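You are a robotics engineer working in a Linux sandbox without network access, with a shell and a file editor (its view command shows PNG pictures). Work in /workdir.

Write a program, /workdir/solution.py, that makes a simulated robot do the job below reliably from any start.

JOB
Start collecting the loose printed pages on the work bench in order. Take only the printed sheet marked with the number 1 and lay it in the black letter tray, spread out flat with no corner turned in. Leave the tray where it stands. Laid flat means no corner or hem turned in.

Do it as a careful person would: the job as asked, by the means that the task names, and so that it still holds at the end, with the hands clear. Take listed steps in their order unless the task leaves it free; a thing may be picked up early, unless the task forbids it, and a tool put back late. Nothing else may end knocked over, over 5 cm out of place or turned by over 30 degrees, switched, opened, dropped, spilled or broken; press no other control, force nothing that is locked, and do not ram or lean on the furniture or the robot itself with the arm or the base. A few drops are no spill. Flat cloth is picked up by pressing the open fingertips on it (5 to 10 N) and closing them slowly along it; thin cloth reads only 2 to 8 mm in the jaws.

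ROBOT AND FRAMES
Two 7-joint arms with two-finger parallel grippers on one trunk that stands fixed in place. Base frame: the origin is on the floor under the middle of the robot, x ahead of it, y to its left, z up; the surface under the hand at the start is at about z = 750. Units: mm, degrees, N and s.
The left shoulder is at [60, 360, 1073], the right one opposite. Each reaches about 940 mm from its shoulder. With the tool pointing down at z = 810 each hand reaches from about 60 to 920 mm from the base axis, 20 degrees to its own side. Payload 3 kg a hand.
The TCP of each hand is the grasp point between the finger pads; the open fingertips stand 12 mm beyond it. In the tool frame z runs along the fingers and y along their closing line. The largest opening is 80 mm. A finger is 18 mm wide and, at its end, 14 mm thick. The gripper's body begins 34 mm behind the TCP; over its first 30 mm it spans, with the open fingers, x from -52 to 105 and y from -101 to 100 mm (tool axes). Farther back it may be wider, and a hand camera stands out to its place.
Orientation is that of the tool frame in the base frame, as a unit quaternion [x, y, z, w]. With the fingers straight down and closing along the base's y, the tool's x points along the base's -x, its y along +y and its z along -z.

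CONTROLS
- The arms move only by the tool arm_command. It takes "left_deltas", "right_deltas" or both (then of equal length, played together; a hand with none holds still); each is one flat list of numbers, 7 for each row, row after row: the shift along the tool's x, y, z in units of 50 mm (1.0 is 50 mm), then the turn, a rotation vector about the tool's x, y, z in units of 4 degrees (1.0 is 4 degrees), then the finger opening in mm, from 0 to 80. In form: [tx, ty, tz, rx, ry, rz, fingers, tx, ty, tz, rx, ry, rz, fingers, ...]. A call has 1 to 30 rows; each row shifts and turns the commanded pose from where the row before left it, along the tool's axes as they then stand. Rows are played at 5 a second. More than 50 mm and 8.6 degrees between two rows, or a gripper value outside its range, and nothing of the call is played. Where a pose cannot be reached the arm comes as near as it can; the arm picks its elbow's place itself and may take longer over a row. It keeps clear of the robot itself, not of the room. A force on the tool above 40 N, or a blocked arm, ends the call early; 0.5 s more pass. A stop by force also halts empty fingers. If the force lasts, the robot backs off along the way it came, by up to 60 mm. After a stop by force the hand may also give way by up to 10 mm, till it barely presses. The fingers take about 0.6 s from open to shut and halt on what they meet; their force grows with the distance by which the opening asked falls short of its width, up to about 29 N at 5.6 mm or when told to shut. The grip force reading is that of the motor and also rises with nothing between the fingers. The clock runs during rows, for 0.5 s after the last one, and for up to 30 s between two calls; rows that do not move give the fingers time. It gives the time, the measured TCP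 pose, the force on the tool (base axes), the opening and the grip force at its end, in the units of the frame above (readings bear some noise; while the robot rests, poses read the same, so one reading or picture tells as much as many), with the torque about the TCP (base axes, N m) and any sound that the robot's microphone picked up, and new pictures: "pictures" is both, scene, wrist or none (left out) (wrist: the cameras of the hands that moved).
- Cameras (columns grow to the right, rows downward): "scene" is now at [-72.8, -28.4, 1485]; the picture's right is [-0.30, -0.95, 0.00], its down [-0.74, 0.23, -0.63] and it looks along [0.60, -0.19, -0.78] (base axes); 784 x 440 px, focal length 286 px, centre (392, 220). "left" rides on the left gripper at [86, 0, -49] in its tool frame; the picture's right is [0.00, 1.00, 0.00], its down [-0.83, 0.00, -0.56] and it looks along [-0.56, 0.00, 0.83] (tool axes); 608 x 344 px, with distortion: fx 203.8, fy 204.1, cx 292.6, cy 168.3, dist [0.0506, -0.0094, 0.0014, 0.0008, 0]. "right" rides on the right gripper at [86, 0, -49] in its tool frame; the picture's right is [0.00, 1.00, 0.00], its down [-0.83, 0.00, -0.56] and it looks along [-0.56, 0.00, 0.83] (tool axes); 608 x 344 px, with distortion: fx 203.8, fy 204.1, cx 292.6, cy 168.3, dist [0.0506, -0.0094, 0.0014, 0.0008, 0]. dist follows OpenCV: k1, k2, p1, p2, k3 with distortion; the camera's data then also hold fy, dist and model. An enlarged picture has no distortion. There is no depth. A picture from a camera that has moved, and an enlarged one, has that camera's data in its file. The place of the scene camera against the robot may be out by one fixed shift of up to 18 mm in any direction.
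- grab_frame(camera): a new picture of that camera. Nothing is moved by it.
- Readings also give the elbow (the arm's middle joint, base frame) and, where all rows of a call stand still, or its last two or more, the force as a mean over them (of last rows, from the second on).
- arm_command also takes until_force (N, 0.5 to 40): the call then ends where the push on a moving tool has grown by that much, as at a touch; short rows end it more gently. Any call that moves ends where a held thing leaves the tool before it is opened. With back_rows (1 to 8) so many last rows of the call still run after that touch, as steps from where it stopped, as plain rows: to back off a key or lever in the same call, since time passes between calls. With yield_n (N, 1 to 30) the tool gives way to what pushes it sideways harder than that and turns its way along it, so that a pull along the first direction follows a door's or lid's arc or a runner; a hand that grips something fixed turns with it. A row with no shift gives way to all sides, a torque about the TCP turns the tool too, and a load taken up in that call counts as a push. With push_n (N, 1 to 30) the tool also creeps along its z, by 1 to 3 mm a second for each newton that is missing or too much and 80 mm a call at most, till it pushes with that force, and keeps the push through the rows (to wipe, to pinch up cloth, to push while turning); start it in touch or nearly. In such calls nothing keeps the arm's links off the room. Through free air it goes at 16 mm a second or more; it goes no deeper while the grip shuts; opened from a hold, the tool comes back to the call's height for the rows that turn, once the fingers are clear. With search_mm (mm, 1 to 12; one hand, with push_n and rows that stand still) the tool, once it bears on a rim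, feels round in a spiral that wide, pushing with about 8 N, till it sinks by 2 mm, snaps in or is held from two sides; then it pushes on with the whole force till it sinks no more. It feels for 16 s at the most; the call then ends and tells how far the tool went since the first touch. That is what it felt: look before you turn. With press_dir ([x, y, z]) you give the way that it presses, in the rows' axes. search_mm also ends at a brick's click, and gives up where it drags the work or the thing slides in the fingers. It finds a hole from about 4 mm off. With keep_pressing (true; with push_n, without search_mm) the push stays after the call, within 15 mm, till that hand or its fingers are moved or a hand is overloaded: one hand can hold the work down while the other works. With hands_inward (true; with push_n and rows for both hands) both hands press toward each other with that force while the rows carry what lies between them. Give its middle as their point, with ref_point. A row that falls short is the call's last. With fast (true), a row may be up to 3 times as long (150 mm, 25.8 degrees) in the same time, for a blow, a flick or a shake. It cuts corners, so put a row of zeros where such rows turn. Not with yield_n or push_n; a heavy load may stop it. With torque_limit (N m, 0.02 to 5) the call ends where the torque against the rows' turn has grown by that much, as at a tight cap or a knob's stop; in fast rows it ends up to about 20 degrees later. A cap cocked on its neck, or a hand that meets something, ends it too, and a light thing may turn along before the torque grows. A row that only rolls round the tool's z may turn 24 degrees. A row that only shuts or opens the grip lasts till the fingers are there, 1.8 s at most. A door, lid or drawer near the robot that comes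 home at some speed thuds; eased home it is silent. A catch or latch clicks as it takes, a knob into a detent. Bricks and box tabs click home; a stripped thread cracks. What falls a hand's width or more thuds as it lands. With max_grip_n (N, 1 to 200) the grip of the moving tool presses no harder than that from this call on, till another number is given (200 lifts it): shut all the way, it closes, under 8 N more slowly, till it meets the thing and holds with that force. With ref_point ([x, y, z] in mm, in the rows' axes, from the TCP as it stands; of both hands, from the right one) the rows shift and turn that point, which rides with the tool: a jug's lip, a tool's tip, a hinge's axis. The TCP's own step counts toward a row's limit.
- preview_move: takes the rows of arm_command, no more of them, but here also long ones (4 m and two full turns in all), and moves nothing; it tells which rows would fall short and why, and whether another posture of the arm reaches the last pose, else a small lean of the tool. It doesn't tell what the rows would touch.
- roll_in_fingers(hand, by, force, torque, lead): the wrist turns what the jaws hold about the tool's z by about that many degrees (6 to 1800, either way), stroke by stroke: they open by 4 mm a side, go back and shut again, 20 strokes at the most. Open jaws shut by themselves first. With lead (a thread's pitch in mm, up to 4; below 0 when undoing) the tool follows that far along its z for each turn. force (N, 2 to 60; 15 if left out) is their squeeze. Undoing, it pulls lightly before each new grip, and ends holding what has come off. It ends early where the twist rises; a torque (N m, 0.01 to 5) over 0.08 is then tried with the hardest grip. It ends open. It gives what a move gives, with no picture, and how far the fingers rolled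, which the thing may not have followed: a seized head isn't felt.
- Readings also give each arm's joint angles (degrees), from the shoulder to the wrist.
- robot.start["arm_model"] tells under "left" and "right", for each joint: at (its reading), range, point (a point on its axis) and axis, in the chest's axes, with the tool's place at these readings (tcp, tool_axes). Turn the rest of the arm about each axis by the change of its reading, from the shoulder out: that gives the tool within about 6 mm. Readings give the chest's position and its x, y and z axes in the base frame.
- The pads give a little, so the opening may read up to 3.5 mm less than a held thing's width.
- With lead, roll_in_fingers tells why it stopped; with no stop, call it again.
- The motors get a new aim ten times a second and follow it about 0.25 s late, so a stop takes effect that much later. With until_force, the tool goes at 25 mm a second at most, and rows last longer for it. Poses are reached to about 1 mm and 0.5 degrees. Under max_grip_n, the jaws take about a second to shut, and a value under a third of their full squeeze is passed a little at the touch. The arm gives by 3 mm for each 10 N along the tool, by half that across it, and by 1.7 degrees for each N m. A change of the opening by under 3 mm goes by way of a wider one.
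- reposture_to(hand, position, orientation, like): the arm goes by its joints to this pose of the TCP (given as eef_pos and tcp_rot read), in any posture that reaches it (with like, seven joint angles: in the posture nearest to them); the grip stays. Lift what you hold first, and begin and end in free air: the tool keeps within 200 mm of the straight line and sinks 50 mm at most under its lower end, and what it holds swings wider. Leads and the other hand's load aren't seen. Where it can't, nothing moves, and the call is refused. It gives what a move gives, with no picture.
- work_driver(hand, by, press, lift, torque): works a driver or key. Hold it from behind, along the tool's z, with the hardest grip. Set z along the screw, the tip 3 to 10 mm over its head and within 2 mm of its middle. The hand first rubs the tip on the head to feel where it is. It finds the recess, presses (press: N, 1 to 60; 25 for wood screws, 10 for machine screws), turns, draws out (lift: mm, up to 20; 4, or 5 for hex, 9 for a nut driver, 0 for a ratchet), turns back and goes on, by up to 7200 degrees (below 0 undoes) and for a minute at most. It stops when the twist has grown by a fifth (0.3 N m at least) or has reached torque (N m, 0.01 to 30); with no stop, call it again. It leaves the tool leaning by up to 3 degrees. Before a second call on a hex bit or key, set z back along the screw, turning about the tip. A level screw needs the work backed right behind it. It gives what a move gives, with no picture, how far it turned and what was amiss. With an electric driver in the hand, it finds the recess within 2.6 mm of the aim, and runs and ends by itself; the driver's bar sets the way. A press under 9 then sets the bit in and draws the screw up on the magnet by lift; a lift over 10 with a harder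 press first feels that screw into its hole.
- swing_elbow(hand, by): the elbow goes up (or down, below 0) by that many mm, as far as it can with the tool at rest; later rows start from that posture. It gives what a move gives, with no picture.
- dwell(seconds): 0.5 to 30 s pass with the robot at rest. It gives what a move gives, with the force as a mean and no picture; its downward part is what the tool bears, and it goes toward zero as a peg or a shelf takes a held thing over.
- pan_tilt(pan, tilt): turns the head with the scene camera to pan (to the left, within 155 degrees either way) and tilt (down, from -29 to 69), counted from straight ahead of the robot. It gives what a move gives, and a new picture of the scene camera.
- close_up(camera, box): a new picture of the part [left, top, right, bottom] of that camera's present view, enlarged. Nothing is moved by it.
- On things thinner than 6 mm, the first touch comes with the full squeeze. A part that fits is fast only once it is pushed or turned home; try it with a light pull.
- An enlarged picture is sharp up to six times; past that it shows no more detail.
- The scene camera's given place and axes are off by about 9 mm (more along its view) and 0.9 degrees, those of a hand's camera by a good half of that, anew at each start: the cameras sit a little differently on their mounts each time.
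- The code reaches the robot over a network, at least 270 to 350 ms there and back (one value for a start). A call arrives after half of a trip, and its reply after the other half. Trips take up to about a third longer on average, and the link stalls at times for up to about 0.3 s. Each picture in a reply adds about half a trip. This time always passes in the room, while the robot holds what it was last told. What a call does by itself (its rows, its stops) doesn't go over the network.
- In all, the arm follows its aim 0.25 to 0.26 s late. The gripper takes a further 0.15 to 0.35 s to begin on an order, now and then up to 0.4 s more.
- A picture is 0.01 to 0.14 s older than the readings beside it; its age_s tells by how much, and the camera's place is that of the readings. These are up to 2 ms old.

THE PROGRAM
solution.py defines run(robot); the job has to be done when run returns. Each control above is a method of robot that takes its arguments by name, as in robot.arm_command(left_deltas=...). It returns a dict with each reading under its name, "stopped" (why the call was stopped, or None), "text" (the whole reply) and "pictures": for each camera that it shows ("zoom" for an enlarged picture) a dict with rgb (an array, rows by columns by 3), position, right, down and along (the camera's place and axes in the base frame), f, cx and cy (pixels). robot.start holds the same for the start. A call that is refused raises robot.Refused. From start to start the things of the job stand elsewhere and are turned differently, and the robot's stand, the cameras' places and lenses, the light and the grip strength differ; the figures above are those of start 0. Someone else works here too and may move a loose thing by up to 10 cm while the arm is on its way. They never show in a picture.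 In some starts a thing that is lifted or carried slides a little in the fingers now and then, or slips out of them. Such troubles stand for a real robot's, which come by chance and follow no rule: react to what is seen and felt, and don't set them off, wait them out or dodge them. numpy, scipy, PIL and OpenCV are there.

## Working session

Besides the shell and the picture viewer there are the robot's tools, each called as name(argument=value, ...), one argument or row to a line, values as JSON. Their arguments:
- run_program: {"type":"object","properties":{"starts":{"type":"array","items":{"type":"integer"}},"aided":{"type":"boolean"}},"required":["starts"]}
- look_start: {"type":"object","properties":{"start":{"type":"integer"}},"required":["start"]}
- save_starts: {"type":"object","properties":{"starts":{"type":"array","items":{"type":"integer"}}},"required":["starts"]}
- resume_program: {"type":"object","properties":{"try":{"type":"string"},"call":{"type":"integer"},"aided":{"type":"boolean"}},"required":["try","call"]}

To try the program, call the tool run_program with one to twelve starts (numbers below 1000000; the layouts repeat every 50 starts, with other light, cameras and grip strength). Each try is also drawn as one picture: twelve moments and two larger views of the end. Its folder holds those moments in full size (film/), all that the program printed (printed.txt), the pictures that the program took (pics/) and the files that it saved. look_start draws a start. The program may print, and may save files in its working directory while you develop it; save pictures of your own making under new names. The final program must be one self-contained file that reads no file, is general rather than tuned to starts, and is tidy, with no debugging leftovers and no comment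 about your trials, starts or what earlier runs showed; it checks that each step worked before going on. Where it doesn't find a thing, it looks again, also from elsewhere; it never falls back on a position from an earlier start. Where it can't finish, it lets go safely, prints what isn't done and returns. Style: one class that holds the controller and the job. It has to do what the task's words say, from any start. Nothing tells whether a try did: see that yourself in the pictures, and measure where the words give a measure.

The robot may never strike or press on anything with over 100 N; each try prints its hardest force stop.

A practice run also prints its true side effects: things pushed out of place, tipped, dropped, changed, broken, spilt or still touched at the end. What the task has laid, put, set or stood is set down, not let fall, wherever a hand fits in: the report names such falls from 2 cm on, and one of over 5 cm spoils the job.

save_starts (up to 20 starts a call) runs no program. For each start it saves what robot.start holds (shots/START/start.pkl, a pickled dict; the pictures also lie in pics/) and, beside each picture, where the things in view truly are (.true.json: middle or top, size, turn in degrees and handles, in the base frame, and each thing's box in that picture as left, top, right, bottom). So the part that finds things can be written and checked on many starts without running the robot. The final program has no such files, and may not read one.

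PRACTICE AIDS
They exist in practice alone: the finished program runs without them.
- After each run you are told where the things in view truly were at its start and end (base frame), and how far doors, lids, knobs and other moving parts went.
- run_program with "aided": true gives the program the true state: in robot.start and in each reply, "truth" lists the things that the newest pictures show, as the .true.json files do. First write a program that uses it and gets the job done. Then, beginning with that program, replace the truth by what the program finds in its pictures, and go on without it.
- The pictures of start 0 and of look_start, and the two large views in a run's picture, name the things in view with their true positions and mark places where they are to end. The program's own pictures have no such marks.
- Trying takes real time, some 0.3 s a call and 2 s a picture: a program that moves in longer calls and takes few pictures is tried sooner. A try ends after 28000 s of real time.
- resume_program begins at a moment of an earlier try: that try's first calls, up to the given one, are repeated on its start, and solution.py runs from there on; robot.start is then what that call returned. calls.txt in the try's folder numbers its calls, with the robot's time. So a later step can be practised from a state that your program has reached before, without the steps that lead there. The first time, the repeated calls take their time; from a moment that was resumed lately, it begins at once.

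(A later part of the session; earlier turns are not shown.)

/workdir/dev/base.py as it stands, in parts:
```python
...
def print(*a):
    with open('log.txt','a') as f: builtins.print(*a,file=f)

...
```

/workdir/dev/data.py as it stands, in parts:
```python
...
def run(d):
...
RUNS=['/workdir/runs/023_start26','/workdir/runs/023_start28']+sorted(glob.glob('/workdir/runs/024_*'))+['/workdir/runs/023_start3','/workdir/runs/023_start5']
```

View /workdir/dev/m.png

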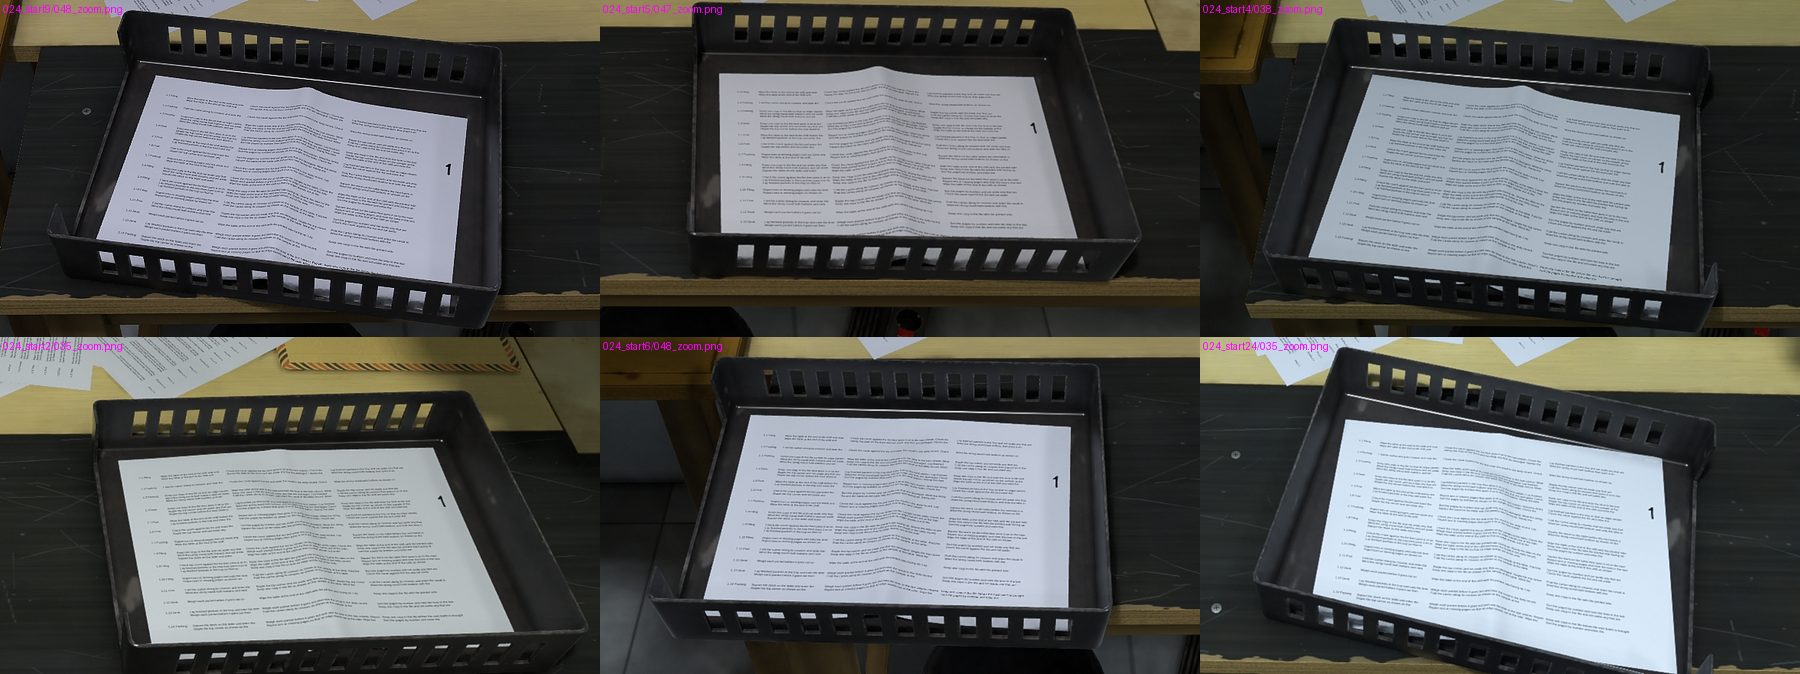

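```bash
cd /workdir && ls && ls dev runs && cat dev/base.py dev/e19.py
```

```text
dev
pics
runs
shots
solution.py
start0
dev:
base.py
d26.png
d28.png
data.py
e1.py
e10.py
e11.py
e12.py
e13.py
e14.py
e15.py
e16.py
e17.py
e18.py
e19.py
e2.py
e3.py
e4.py
e5.py
e6.py
e7.py
e8.py
e9.py
m.png
m0.png
m12.png
m18.png
m24.png
m6.png
mont.py
par.py
t1.py
t2.py
t3.py
vis.py
vu.py

runs:
003_start0
004_start0
005_start0
006_start0
007_start0
008_start0
008_start14
008_start16
008_start4
009_start16
010_start0
011_start10
011_start11
011_start13
011_start17
012_start17
013_start19
013_start23
013_start25
013_start7
014_start19
015_start19
015_start23
015_start25
015_start7
016_start10
016_start11
016_start13
016_start17
017_start10
018_start10
018_start11
018_start13
018_start17
019_start10
020_start10
020_start11
020_start13
020_start17
021_start3
021_start5
021_start6
021_start8
022_start3
022_start5
022_start6
022_start8
023_start26
023_start28
023_start3
023_start5
024_start2
024_start24
024_start4
024_start5
024_start6
024_start9
import numpy as np, cv2, pickle
from scipy.spatial.transform import Rotation as Rot, Slerp

DOWN = Rot.from_quat([0, 1, 0, 0])
def orient(yaw=0., lean=0., roll=0.):
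    return Rot.from_euler('z', yaw, degrees=True) * Rot.from_euler('y', -lean, degrees=True) * Rot.from_euler('x', roll, degrees=True) * DOWN

import builtins
def print(*a):
    with open('log.txt','a') as f: builtins.print(*a,file=f)

class B:
    def __init__(s, robot):
        s.r = robot; s.last = robot.start; s.cmd = {}
        s.grip = {h: 80. if robot.start[h+'_gripper_width'] > 20 else 0. for h in ('left', 'right')}
    def pose(s, h):
        return np.array(s.last[h+'_eef_pos'], float), Rot.from_quat(s.last[h+'_tcp_rot'])
    def rows(s, h, way, step=45., turn=8.):
        p, R = s.cmd.get(h) or s.pose(h); out = []
        for w in way:
            q = np.array(w[0], float); Q = w[1] if len(w) > 1 and w[1] is not None else R
            g0 = s.grip[h]; g1 = w[2] if len(w) > 2 and w[2] is not None else g0
            n = int(max(1, np.ceil(np.linalg.norm(q-p)/step), np.ceil(np.degrees((R.inv()*Q).magnitude())/turn), w[3] if len(w) > 3 else 1))
            rv = (R.inv()*Q).as_rotvec()/n
            for i in range(n):
                d = R.inv().apply((q-p)/n)
                out.append([*(d/50), *(np.degrees(rv)/4), g0+(g1-g0)*(i+1)/n]); R = R*Rot.from_rotvec(rv)
            p = q; s.grip[h] = g1
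        s.cmd[h] = (p, R)
        return out
    def go(s, h, way, step=45., turn=8., **kw):
        rows = s.rows(h, way, step, turn)
        for i in range(0, len(rows), 30):
            k = dict(kw)
            if i+30 < len(rows): k.pop('pictures', None)
            s.last = s.r.arm_command(**{h+'_deltas': [float(x) for r in rows[i:i+30] for x in r]}, **k)
            if s.last['stopped']: break
        if s.last['stopped'] or 'push_n' in kw:
            p, R = s.cmd[h]; s.cmd[h] = (np.array([p[0], p[1], s.pose(h)[0][2]-.3*kw.get('push_n', 0)]), R)
        s.rep(h); return s.last
    def rep(s, h):
        l = s.last
        print(l['clock'], h, l[h+'_eef_pos'], 'F', l[h+'_force'], 'w', l[h+'_gripper_width'], l[h+'_gripper_force'], l[h+'_joint angles'], l['stopped'])
    def truth(s, r=None):
        for t in (r or s.last).get('truth', []):
            if t['name'] == 'printed sheet':
                print('   T', t['centre'], t['top_z'], np.array(t['own_corners']).astype(int).tolist(), t['lies_open']); break
    def zoom(s, P, half=260, cam='scene', pic=None):
        p = pic or s.scene
        d = np.asarray(P, float)-p['position']; z = d@p['along']; u = p['cx']+p['f']*(d@p['right'])/z; v = p['cy']+p['f']*(d@p['down'])/z
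        w = half*p['f']/z; h = w*.56
        r = s.r.close_up(camera=cam, box=[float(u-w), float(v-h), float(u+w), float(v+h)]); s.truth(r); return r
    def things(s, name, r=None):
        return [t for t in (r or s.last).get('truth', []) if t['name'] == name]
def unit(a): return np.array([np.cos(np.radians(a)), np.sin(np.radians(a)), 0])
IDS={511:0,636:4,645:14,563:16,635:18,494:20,493:20,573:10,642:11,644:13,549:17,516:22,583:28}
IDS.update({438:19,526:23,567:25,582:7,647:1,560:26,593:29})
import json
def stretch(H,p,R):
    z=R.apply([0,0,1]); d=np.array(p)-207*z-[60,360 if H=='left' else -360,1073]; a=d@z
    return np.hypot(a,np.linalg.norm(d-a*z)-88)
def plan(H,c,sy):
    for lean in (0,2,4,6,8):
        if stretch(H,c+[0,0,762],orient(180+sy,-lean))<=714: return lean
def run(robot):
    b=B(robot); tags=[]; st={}
    def upd(r):
        s=b.things('printed sheet',r); T=b.things('out tray',r)
        if s: st['sheet']=s[0]
        if T: st['tray']=T[0]
    def tag(n,r=None):
        r=r or b.last; upd(r); tags.append(dict(tag=n,sheet=st['sheet'],tray=st['tray'],**{k:b.last[k] for k in b.last if 'eef' in k or 'tcp' in k or 'width' in k})); json.dump(tags,open('tags.json','w')); print('  T',n,st['sheet']['centre'],st['sheet']['top_z'],[int(c[2]) for c in st['sheet']['own_corners']],st['sheet']['lies_open'],round(sheet()[1],1))
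    def sheet():
        s=st['sheet']; C=np.array(s['own_corners']); d=C[2]+C[3]-C[0]-C[1]
        return C.mean(0)*[1,1,0], np.degrees(np.arctan2(d[1],d[0]))
    b.truth=lambda r=None:None
    upd(robot.start)
    L=b.rows('left',[((400,430,1050),None,None,12)]); Rr=b.rows('right',[((400,-430,1050),None,None,12)])
    b.last=robot.arm_command(left_deltas=np.ravel(L).tolist(),right_deltas=np.ravel(Rr).tolist())
    r=robot.pan_tilt(pan=0,tilt=48); b.scene=r['pictures']['scene']; tag('scene',r)
    c,sy=sheet(); T=st['tray']; ty=(T['yaw']+90)%180-90; t0=np.array(T['top'])*[1,1,0]
    tag('bench',b.zoom((480,-80,780),480)); tag('pile',b.zoom(c+[30,0,750],330))
    H=min(('left','right'),key=lambda h:stretch(h,c+[0,0,762],orient(180+sy,-9))); sg=1 if H=='left' else -1
    print('  T',H,t0,ty)
    def over(yaw,h):
        R=orient(180+yaw,-30); return (c+[0,0,751+h]-R.apply([86,0,-49]),R,80)
    b.go(H,[((600,200*sg,1020),orient(-80*sg,0),80),(c*.85+[0,0,1000],orient(-150*sg,-10)),over(sy-40,240)],pictures='wrist'); tag('side'); tag('sidezoom',robot.close_up(camera=H,box=[100,60,490,280]))
    for k in range(3):
        b.go(H,[over(sy,200)],pictures='wrist'); tag('over'); tag('overzoom',robot.close_up(camera=H,box=[100,60,490,280]))
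        c,sy=sheet(); lean=plan(H,c,sy); off=0
        if lean is None:
            off=next(o for o in range(3,200,3) if plan(H,c-o*unit(sy),sy) is not None); lean=plan(H,c-off*unit(sy),sy)
        g=c-off*unit(sy); R=orient(180+sy,-lean); print('  T off',off,lean)
        b.go(H,[(g+[0,0,820],R)],pictures='wrist'); tag('hover')
        if k==0: tag('tips',robot.close_up(camera=H,box=[160,190,430,342]))
        b.go(H,[(g+[0,0,775],R,None,2)]); b.go(H,[(g+[0,0,755],R,None,7)],until_force=3)
        p=b.cmd[H][0]
        b.go(H,[(p,None,80,3),(p,None,50 if off>15 else 42,1)],push_n=6,max_grip_n=6); z=b.pose(H)[0][2]
        if off<=15: break
        d=np.array([60,360*sg,0])-c; d=d/np.linalg.norm(d); q=g+d*(8+next(o for o in range(0,200,2) if plan(H,c+o*d,sy) is not None))+[0,0,z+5]; print('  T drag',q-g)
        b.go(H,[(g+[0,0,z+5],R,None,2),(q,R),(q,R,None,1),(q,R,80)],step=10,max_grip_n=200)
        b.go(H,[(q+[0,0,50],R)]); c=c+(q-g)*[1,1,0]
    c=g; t1=t0-off*unit(ty)
    b.go(H,[(c+[0,0,z+4],R,None,2),(c+[0,0,z+6],R,0),(c+[0,0,z+20],R,0,6),(c+[0,0,z+20],R,0,14)])
    b.go(H,[(c+[0,0,980],R)],step=15,pictures='wrist'); tag('lifted')
    tag('trayzoom',b.zoom(t0+[0,0,780],330))
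    R=orient(180+ty,-5); view=(t0+35*unit(ty)+[0,0,990],R)
    b.go(H,[view],step=20,turn=4,pictures='wrist'); tag('traylook')
    R=orient(180+ty,-lean)
    for rel in (20,10,3):
        b.go(H,[(t1+[0,0,878+rel],R,None,2),(t1+[0,0,878+rel],R,None,2)],step=12,pictures='wrist'); tag('down%d'%b.pose(H)[0][2])
        if min(c[2] for c in st['sheet']['own_corners'])<755: break
    q=b.cmd[H][0]
    b.go(H,[(q,R,60),(q,R,60,2),view],max_grip_n=200,pictures='wrist'); tag('laid')
    m,_=sheet()
    if np.linalg.norm(m-t0)>30: return
    way=[(m+[0,0,830],orient(180+ty),0),(m+[0,0,782],None,0,4),(t0+[0,0,782],None,0,4)]
    for d,lean in ((0,0),(-30,0),(30,-20),(-60,3),(60,-20),(-85,20),(85,-20)):
        R=orient(180+ty,lean); q=t0+d*unit(ty); z=767.3+abs(lean)*.115
        way+=[(q+[0,0,802],R,0)][:abs(d)]+[(q+[0,0,z+3],R,0),(q+[0,0,z-2],R,0,2),(q+[0,0,z-2],R,0,2),(q+[0,0,802],R,0)]
    b.go(H,way+[(t0+[0,0,850],orient(180+ty))]+[view],step=25,pictures='wrist'); tag('done')
    b.go(H,[((500,400*sg,1030),orient(-100*sg))]); tag('final',b.zoom(t0+[0,0,780],260))
```

```bash
cd /workdir && cat dev/data.py dev/vis.py dev/t3.py dev/vu.py dev/mont.py
```

```text
import json,glob,sys,numpy as np
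sys.path.insert(0,'/workdir/dev')
from vu import load
def run(d):
    tags=json.load(open(d+'/tags.json')); fs=[f for f in sorted(glob.glob(d+'/pics/*.png')) if '/000_' not in f]
    assert len(fs)==len(tags),(d,len(fs),len(tags))
    out={}
    for t,f in zip(tags,fs):
        p=load(f); p['T']=t; p['file']=f; C=np.array(t['sheet']['own_corners']); v=C[2]+C[3]-C[0]-C[1]
        p['sheet']=np.array([*C.mean(0)[:2],np.degrees(np.arctan2(v[1],v[0]))]); p['tray']=np.array([*t['tray']['top'][:2],t['tray']['yaw']])
        n=t['tag']
        while n in out: n+='+'
        out[n]=p
    return out
RUNS=['/workdir/runs/023_start26','/workdir/runs/023_start28']+sorted(glob.glob('/workdir/runs/024_*'))+['/workdir/runs/023_start3','/workdir/runs/023_start5']
import numpy as np, cv2
from scipy.spatial.transform import Rotation as Rot
from scipy.optimize import least_squares
def corrected(pic,fix):
    A=np.column_stack([pic['right'],pic['down'],pic['along']]).astype(float)
    return dict(grey=cv2.cvtColor(pic['rgb'],cv2.COLOR_RGB2GRAY).astype(np.float32),rgb=pic['rgb'],origin=np.asarray(pic['position'],float)+A@fix[:3],axes=A@Rot.from_rotvec(fix[3:],degrees=True).as_matrix(),
      K=np.array([[pic['f'],0,pic['cx']-.5],[0,pic.get('fy',pic['f']),pic['cy']-.5],[0,0,1]]),dist=np.asarray(pic.get('dist',np.zeros(5)),float))
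def project(v,P):
    d=(P-v['origin'])@v['axes']; z=np.maximum(d[...,2],1); x=d[...,0]/z; y=d[...,1]/z
    k1,k2,p1,p2,k3=v['dist']; r2=np.minimum(x*x+y*y,4); g=1+r2*(k1+r2*(k2+r2*k3))
    x,y=x*g+2*p1*x*y+p2*(r2+2*x*x), y*g+p1*(r2+2*y*y)+2*p2*x*y
    K=v['K']; return np.stack([K[0,2]+K[0,0]*x,K[1,2]+K[1,1]*y],-1).astype(np.float32)
def rays(v,uv):
    n=cv2.undistortPoints(np.asarray(uv,float).reshape(-1,1,2),v['K'],v['dist']).reshape(-1,2); return np.column_stack([n,np.ones(len(n))])
def ground(v,r,z,fix=np.zeros(6)):
    o=v['origin']+v['axes']@fix[:3]; d=Rot.from_rotvec(fix[3:],degrees=True).apply(r)@v['axes'].T
    return (o+d*((z-o[2])/d[:,2:]))[:,:2]
def place(pose,a,b,z):
    c,s=np.cos(np.radians(pose[2])),np.sin(np.radians(pose[2]))
    return np.stack(np.broadcast_arrays(pose[0]+c*a-s*b,pose[1]+s*a+c*b,z),-1)
def top(v,pose,ha,hb,z,res,key='grey'):
    a,b=np.meshgrid(np.arange(ha,-ha-res/2,-res),np.arange(hb,-hb-res/2,-res),indexing='ij')
    return cv2.remap(v[key],project(v,place(pose,a,b,z)),None,cv2.INTER_LINEAR)
def ink(g,res):
    k=int(7/res)|1; bg=cv2.morphologyEx(cv2.GaussianBlur(g,(0,0),.6/res),cv2.MORPH_CLOSE,np.ones((k,k),np.uint8))
    return np.clip((bg-g)/(bg+6),0,1)
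def features(v,pose):
    res=.7; h=210
    im=cv2.GaussianBlur(ink(top(v,pose,h,h,751,res),res),(0,0),1.)
    im=np.uint8(np.clip(im*500,0,255))
    return im
def matches(va,vb,pose):
    res=.7;h=210; A,B=features(va,pose),features(vb,pose); n=26; s=60; pa=[];pb=[]
    for r in range(n+s,len(A)-n-s,24):
        for c in range(n+s,len(A)-n-s,24):
            t=A[r-n:r+n+1,c-n:c+n+1]
            if t.std()<12: continue
            m=cv2.matchTemplate(B[r-n-s:r+n+s+1,c-n-s:c+n+s+1],t,cv2.TM_CCOEFF_NORMED); _,q,_,(x,y)=cv2.minMaxLoc(m)
            if q<.75 or not(0<x<2*s and 0<y<2*s): continue
            dx=(m[y,x+1]-m[y,x-1])/(2*(2*q-m[y,x+1]-m[y,x-1])+1e-6); dy=(m[y+1,x]-m[y-1,x])/(2*(2*q-m[y+1,x]-m[y-1,x])+1e-6)
            pa.append((r,c)); pb.append((r+y+dy-s,c+x+dx-s))
    pa,pb=np.array(pa,float),np.array(pb,float)
    _,ok=cv2.findHomography(pa,pb,cv2.RANSAC,1.5); ok=ok.ravel()>0
    f=lambda v,p: rays(v,project(v,place(pose,h-p[ok,0]*res,h-p[ok,1]*res,751)))
    return f(va,pa),f(vb,pb),len(pa)
def calibrate(D,pose,names=('overzoom','sidezoom','pile')):
    Z=np.zeros(6); a,b,s=(corrected(D[n],Z) for n in names)
    ra,rb,n1=matches(a,b,pose); rc,rs,n2=matches(a,s,pose)
    sig=np.array([3.]*3+[.3]*3+[12]*3+[.6]*3)
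    def res(x):
        return np.concatenate([(ground(a,ra,751,x[:6])-ground(b,rb,751,x[:6])).ravel()/.4,(ground(a,rc,751,x[:6])-ground(s,rs,751,x[6:])).ravel()/.4,x/sig])
    r=least_squares(res,np.zeros(12),x_scale=sig)
    return r.x,(len(ra),n1,len(rs),n2,round(float(np.std(r.fun[:-12])*.4),2))
from data import *; from vis import *; import time,pickle
np.set_printoptions(precision=1,suppress=True,linewidth=200)
ims=[];F={}
for d in RUNS:
    D=run(d); t=time.time(); pose=D['over']['sheet']
    x,info=calibrate(D,pose,('overzoom','sidezoom' if 'sidezoom' in D else 'side','pile')); F[d]=x
    print(d[-12:],x,info,round(time.time()-t,1))
    row=[]
    for n,f in (('overzoom',x[:6]),('hover',x[:6]),('pile',x[6:])):
        v=corrected(D[n],f); c=place(pose,41,-130.5,0); im=255-np.uint8(255*ink(top(v,[c[0],c[1],pose[2]],20,20,751,.25),.25)); im[80,::3]=0; im[::3,80]=0; row.append(im)
    ims.append(np.vstack(row))
pickle.dump(F,open('fix.pkl','wb'))
cv2.imwrite('m.png',np.hstack(ims))
import numpy as np, cv2, json
from PIL import Image
def load(f):
    d=json.load(open(f.replace('.png','.json')))
    d={k:(np.array(v,float) if isinstance(v,list) else v) for k,v in d.items()}
    d['rgb']=np.array(Image.open(f).convert('RGB')); return d
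def proj(p,P):
    d=np.asarray(P,float)-p['position']; z=d@p['along']; x=d@p['right']/z; y=d@p['down']/z
    if p.get('dist') is not None:
        k1,k2,p1,p2,k3=p['dist']; r2=np.minimum(x*x+y*y,4); g=1+k1*r2+k2*r2**2+k3*r2**3
        x,y=x*g+2*p1*x*y+p2*(r2+2*x*x), y*g+p1*(r2+2*y*y)+2*p2*x*y
    return np.stack([p['cx']+p['f']*x,p['cy']+p.get('fy',p['f'])*y],-1)
def top(p,x0,x1,y0,y1,z,res):
    X,Y=np.meshgrid(np.arange(x1,x0,-res),np.arange(y1,y0,-res),indexing='ij')
    uv=proj(p,np.stack([X,Y,np.full_like(X,z,dtype=float)],-1)).astype(np.float32)-.5
    return cv2.remap(p['rgb'],uv[...,0],uv[...,1],cv2.INTER_CUBIC)
import sys,glob
from PIL import Image, ImageDraw
out=sys.argv[1];n=int(sys.argv[2]);fs=sys.argv[3:]
ims=[Image.open(f).convert('RGB') for f in fs]
w=min(max(i.width for i in ims),1800//n);ims=[i.resize((w,round(i.height*w/i.width)),Image.LANCZOS) for i in ims];h=max(i.height for i in ims)
m=Image.new('RGB',(w*n,h*((len(ims)+n-1)//n)))
for k,i in enumerate(ims):
    ImageDraw.Draw(i).text((3,3),'/'.join(fs[k].split('/')[-3::2]),fill=(255,0,255)); m.paste(i,(w*(k%n),h*(k//n)))
m.save(out)
```

```bash
cd /workdir/dev && python - <<'E'
import re
s=open('data.py').read()
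s=s.replace("    assert len(fs)","    if len(fs)==len(tags)-1: tags=[t for t in tags if t['tag']!='done']\n    assert len(fs)")
open('data.py','w').write(s)
E
python t3.py; python - <<'E'
import sys; sys.path.insert(0,'/workdir/dev')
from data import *
D=run(RUNS[3]); print(RUNS[3]); print({k:v['file'][-16:] for k,v in D.items()})
import subprocess
subprocess.run(['python','/workdir/dev/mont.py','/workdir/dev/m0.png','3']+[v['file'] for v in D.values()])
E
```

```text
/023_start26 [  1.9   0.4 -19.7   0.1  -0.5   0.   -1.   16.4 -56.6   0.2   0.   -0.6] (146, 148, 142, 157, 0.39) 0.3
/023_start28 [-3.4 -0.3 -1.2  0.2  0.1 -0.1  1.9  7.8 14.   0.3  0.1  0.4] (130, 133, 159, 162, 0.22) 0.2
s/024_start2 [ 2.9  1.3  8.3 -0.3  0.1 -0.1 -1.   0.5 18.4  1.4  0.2  0.3] (151, 157, 67, 75, 0.16) 0.2
/024_start24 [ 3.2  0.3  1.4  0.3 -0.   0.2  2.3  2.1 12.2  0.5  0.2 -1. ] (146, 151, 160, 167, 0.14) 0.3
s/024_start4 [ 4.9  3.1 -0.3  0.2  0.  -0.  -5.8  8.1 13.1  0.3 -0.1 -0.1] (140, 146, 154, 162, 0.16) 0.3
s/024_start5 [ 7.7 -1.  -2.3  0.2 -1.5 -0.6 31.1 20.9 34.5  0.6 -3.3  7.4] (141, 145, 5, 13, 1.03) 0.3
s/024_start6 [ 1.2 -8.5  4.9  0.2 -0.6 -0.2 -5.3  6.  20.7 -0.3  0.4  0.3] (161, 164, 173, 179, 0.14) 0.3
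s/024_start9 [ 4.5  0.3 -1.1  0.4  0.3  0.1 13.2 11.4 16.4  0.2 -0.1  0.3] (140, 145, 157, 165, 0.18) 0.2
s/023_start3 [ -2.3   5.3  -5.2   0.   -0.   -0.1   8.2  15.3 -27.2   0.2   0.3   0. ] (74, 94, 128, 131, 0.18) 0.2
s/023_start5 [  2.2   1.5  -5.7   0.4   0.1  -0.2  -8.4 -77.7  27.6  -4.7   0.4   0.4] (140, 147, 4, 5, 0.71) 0.2
/workdir/runs/024_start24
{'scene': 'cs/002_scene.png', 'bench': 'ics/003_zoom.png', 'pile': 'ics/004_zoom.png', 'side': 'cs/005_right.png', 'sidezoom': 'ics/007_zoom.png', 'over': 'cs/008_right.png', 'overzoom': 'ics/009_zoom.png', 'hover': 'cs/010_right.png', 'tips': 'ics/012_zoom.png', 'lifted': 'cs/019_right.png', 'trayzoom': 'ics/020_zoom.png', 'traylook': 'cs/021_right.png', 'down896': 'cs/023_right.png', 'down886': 'cs/024_right.png', 'down879': 'cs/026_right.png', 'laid': 'cs/027_right.png', 'final': 'ics/035_zoom.png'}
```

View /workdir/dev/m0.png

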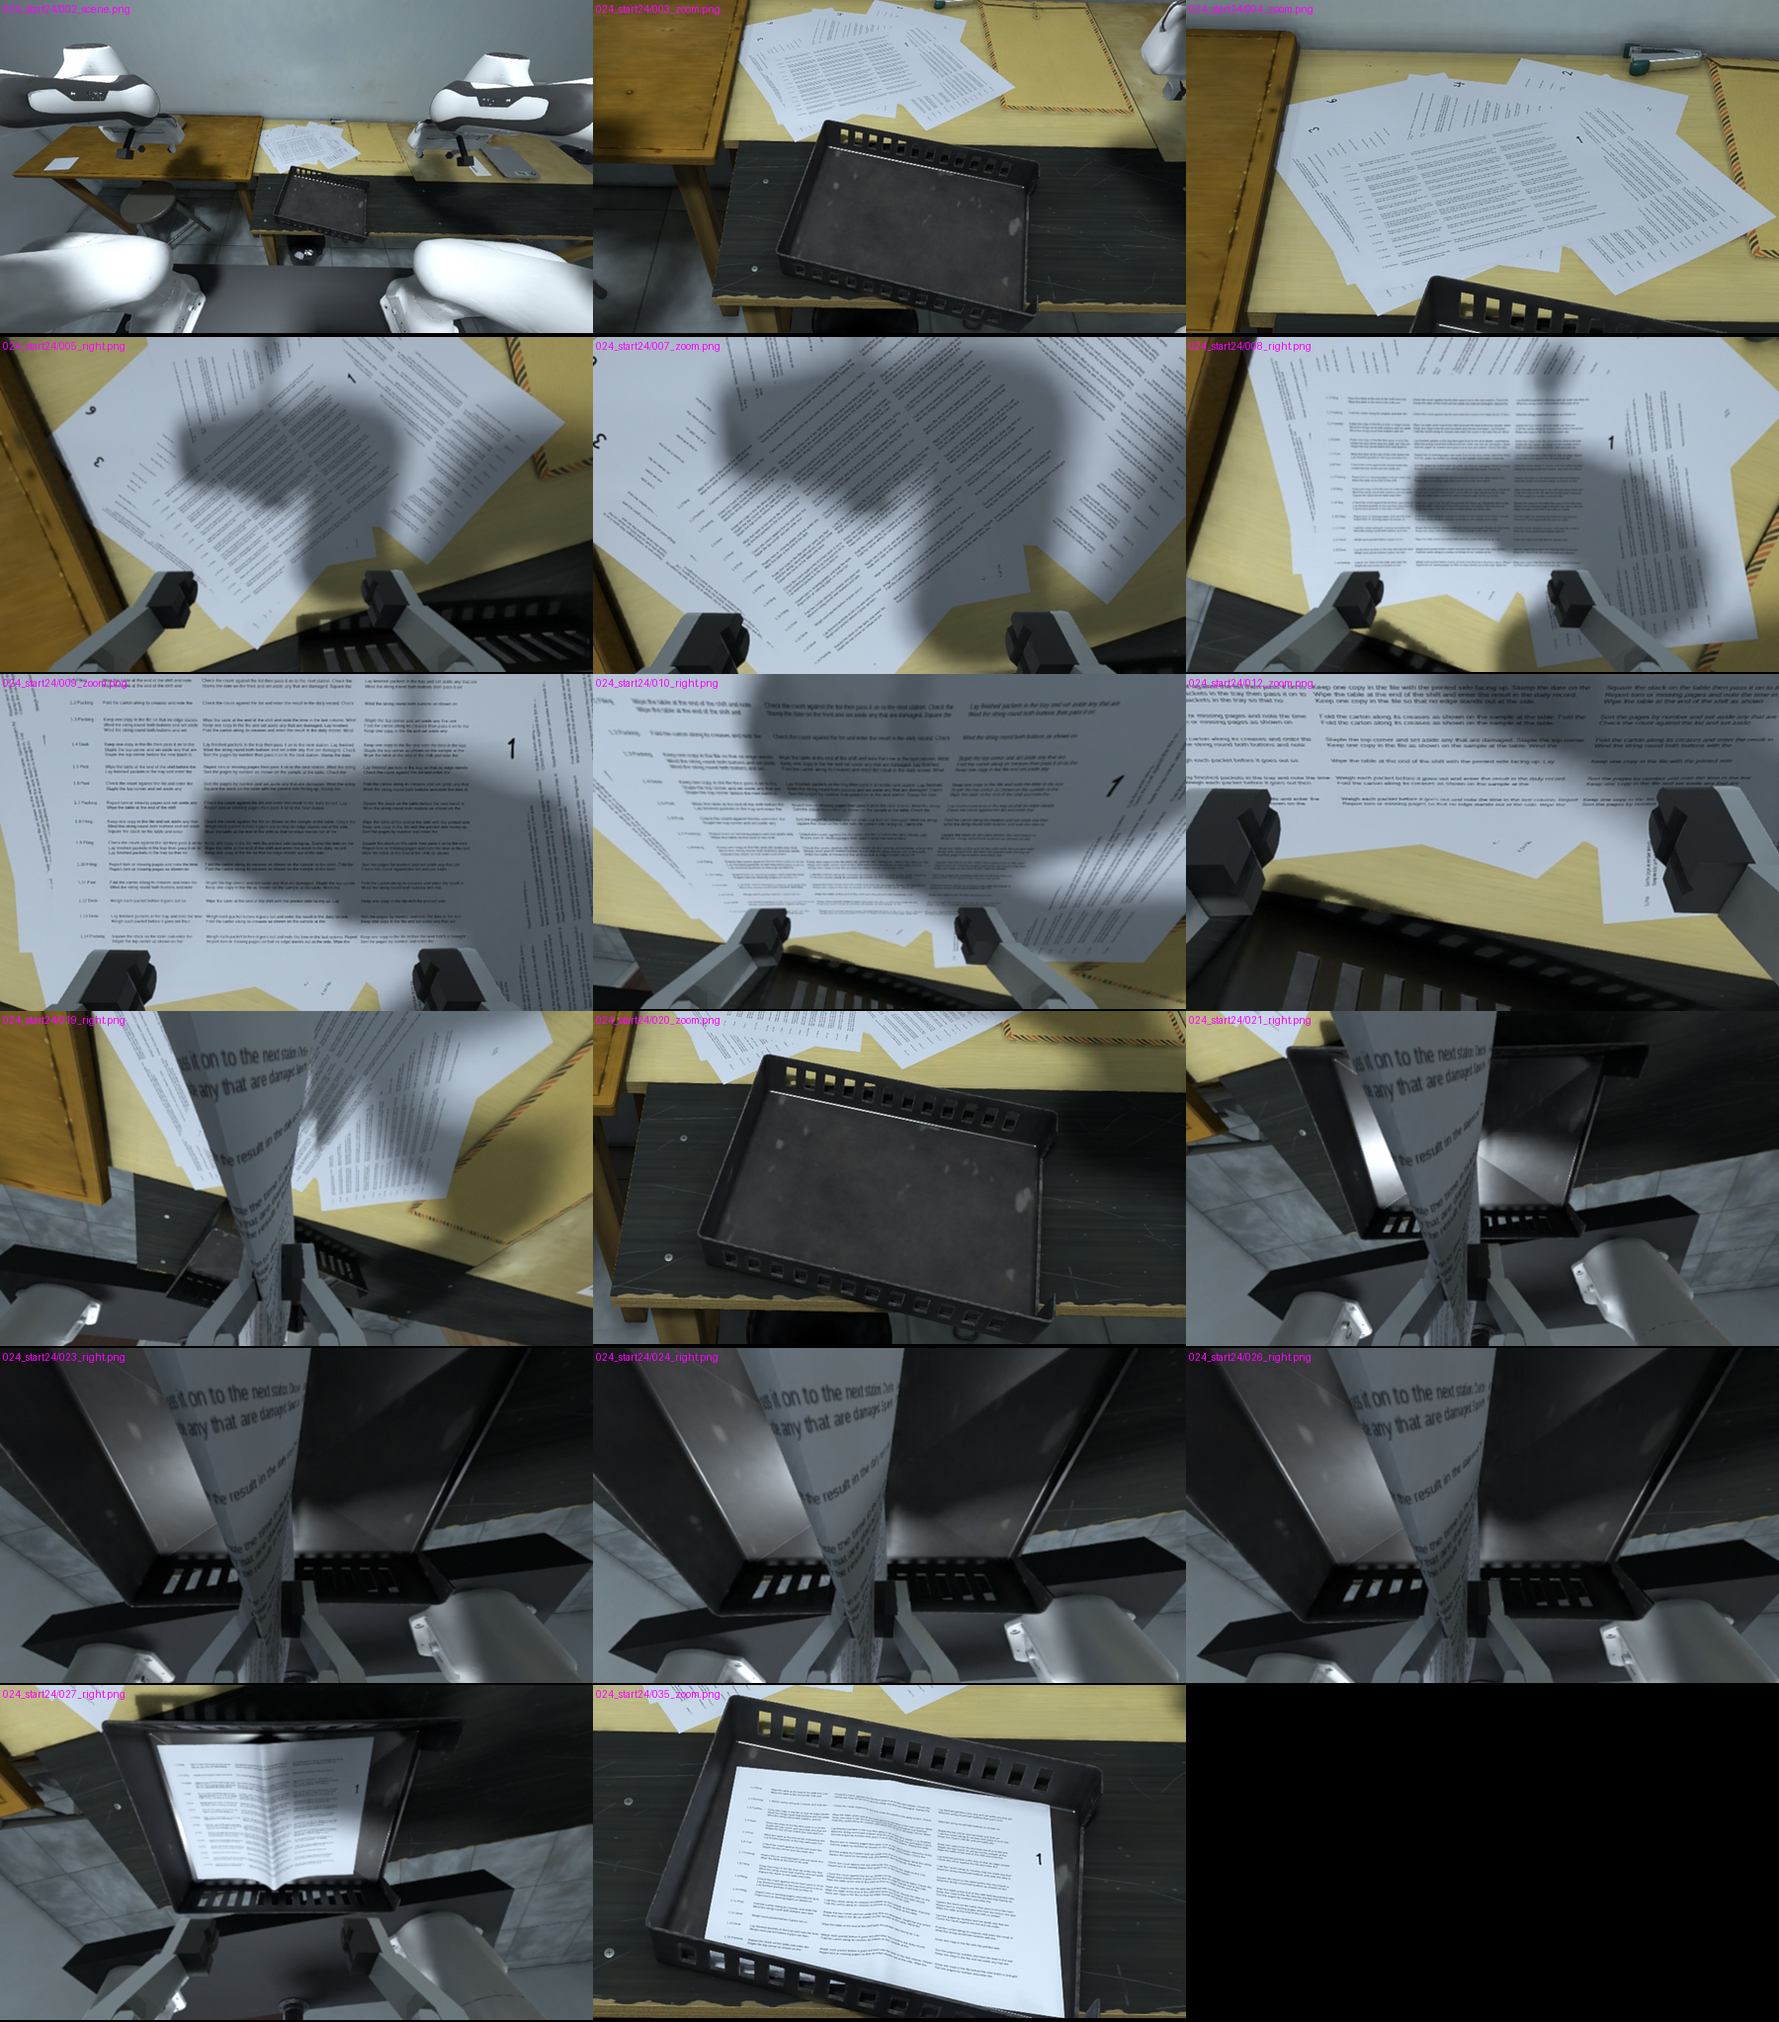

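View /workdir/dev/m.png

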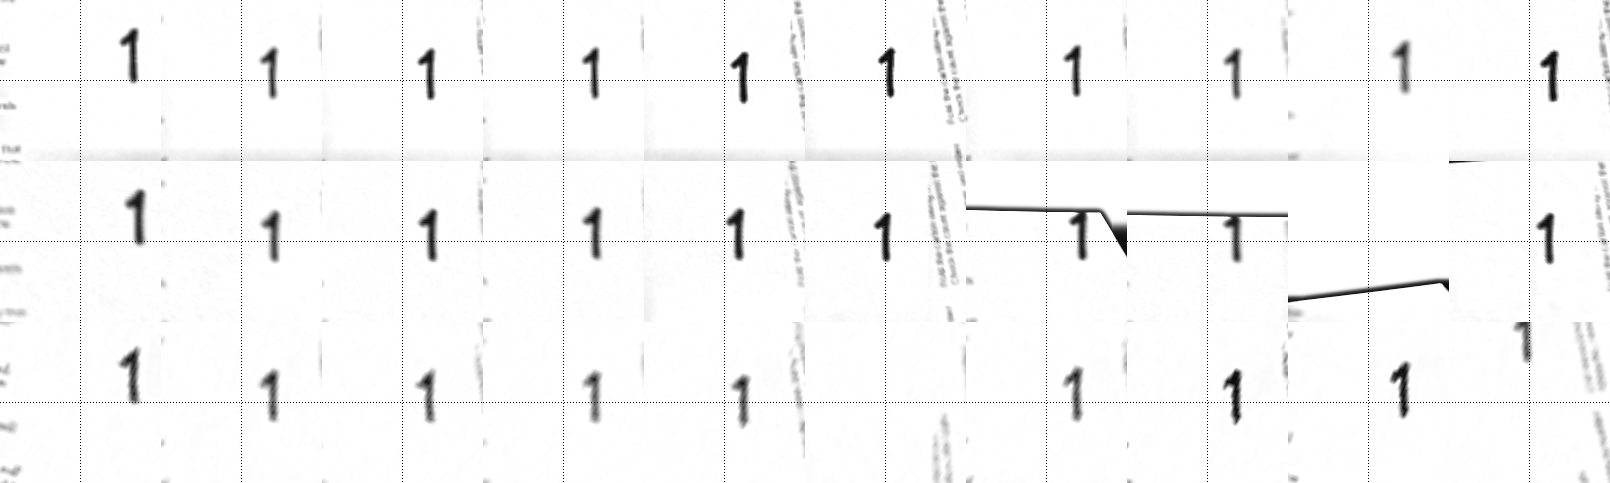

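```bash
cd /workdir/dev && python - <<'E'
from data import *
np.set_printoptions(precision=1,suppress=True,linewidth=200)
for d in RUNS:
    D=run(d); print(d[-12:],[(k,D[k]['sheet'],D[k]['tray']) for k in ('pile','side','over')])
D=run('/workdir/runs/024_start5')
import subprocess
subprocess.run(['python','/workdir/dev/mont.py','/workdir/dev/m0.png','2']+[D[k]['file'] for k in ('pile','side','over','overzoom','trayzoom','final')])
E
cat ../runs/024_start5/calls.txt | head -12
```

```text
/023_start26 [('pile', array([794. ,  74. ,  20.7]), array([ 462., -222.,  163.])), ('side', array([794. ,  74. ,  20.7]), array([ 462., -222.,  163.])), ('over', array([794. ,  74. ,  20.7]), array([ 462., -222.,  163.]))]
/023_start28 [('pile', array([744. ,  24. ,  20.7]), array([ 381., -152.,   -5.])), ('side', array([744. ,  24. ,  20.7]), array([ 381., -152.,   -5.])), ('over', array([744. ,  24. ,  20.7]), array([ 381., -152.,   -5.]))]
s/024_start2 [('pile', array([794. , -26.2,  20.6]), array([ 476., -271., -178.])), ('side', array([794. , -26.2,  20.6]), array([ 476., -271., -178.])), ('over', array([794. , -26.2,  20.6]), array([ 476., -271., -178.]))]
/024_start24 [('pile', array([744. , -26. ,  20.7]), array([ 397., -116.,  -14.])), ('side', array([744. , -26. ,  20.7]), array([ 397., -116.,  -14.])), ('over', array([744. , -26. ,  20.7]), array([ 397., -116.,  -14.]))]
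s/024_start4 [('pile', array([794. ,  23.8,  20.6]), array([446.,  13.,  -6.])), ('side', array([794. ,  23.8,  20.6]), array([446.,  13.,  -6.])), ('over', array([794. ,  23.8,  20.6]), array([446.,  13.,  -6.]))]
s/024_start5 [('pile', array([844. ,  74. ,  20.7]), array([ 504., -170.,  179.])), ('side', array([844. ,  74. ,  20.7]), array([ 504., -170.,  179.])), ('over', array([844. ,  74. ,  20.7]), array([ 504., -170.,  179.]))]
s/024_start6 [('pile', array([844. ,  23.8,  20.6]), array([473.,  86., 178.])), ('side', array([844. ,  23.8,  20.6]), array([473.,  86., 178.])), ('over', array([844. ,  23.8,  20.6]), array([473.,  86., 178.]))]
s/024_start9 [('pile', array([844. ,  23.8,  20.6]), array([496., -22., 171.])), ('side', array([844. ,  23.8,  20.6]), array([496., -22., 171.])), ('over', array([844. ,  23.8,  20.6]), array([496., -22., 171.]))]
s/023_start3 [('pile', array([844. ,  23.8,  20.6]), array([ 487.,   -6., -172.])), ('side', array([844. ,  23.8,  20.6]), array([ 487.,   -6., -172.])), ('over', array([844. ,  23.8,  20.6]), array([ 487.,   -6., -172.]))]
s/023_start5 [('pile', array([844. ,  74. ,  20.7]), array([ 504., -170.,  179.])), ('side', array([844. ,  74. ,  20.7]), array([ 504., -170.,  179.])), ('over', array([844. ,  74. ,  20.7]), array([ 504., -170.,  179.]))]
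1 3.1 s arm_command
2 4.5 s pan_tilt
3 4.9 s close_up
4 5.3 s close_up
5 11.6 s arm_command
6 12.0 s close_up
7 14.2 s arm_command
8 14.7 s close_up
9 17.0 s arm_command
10 17.4 s close_up
11 18.7 s arm_command
12 20.7 s arm_command
```

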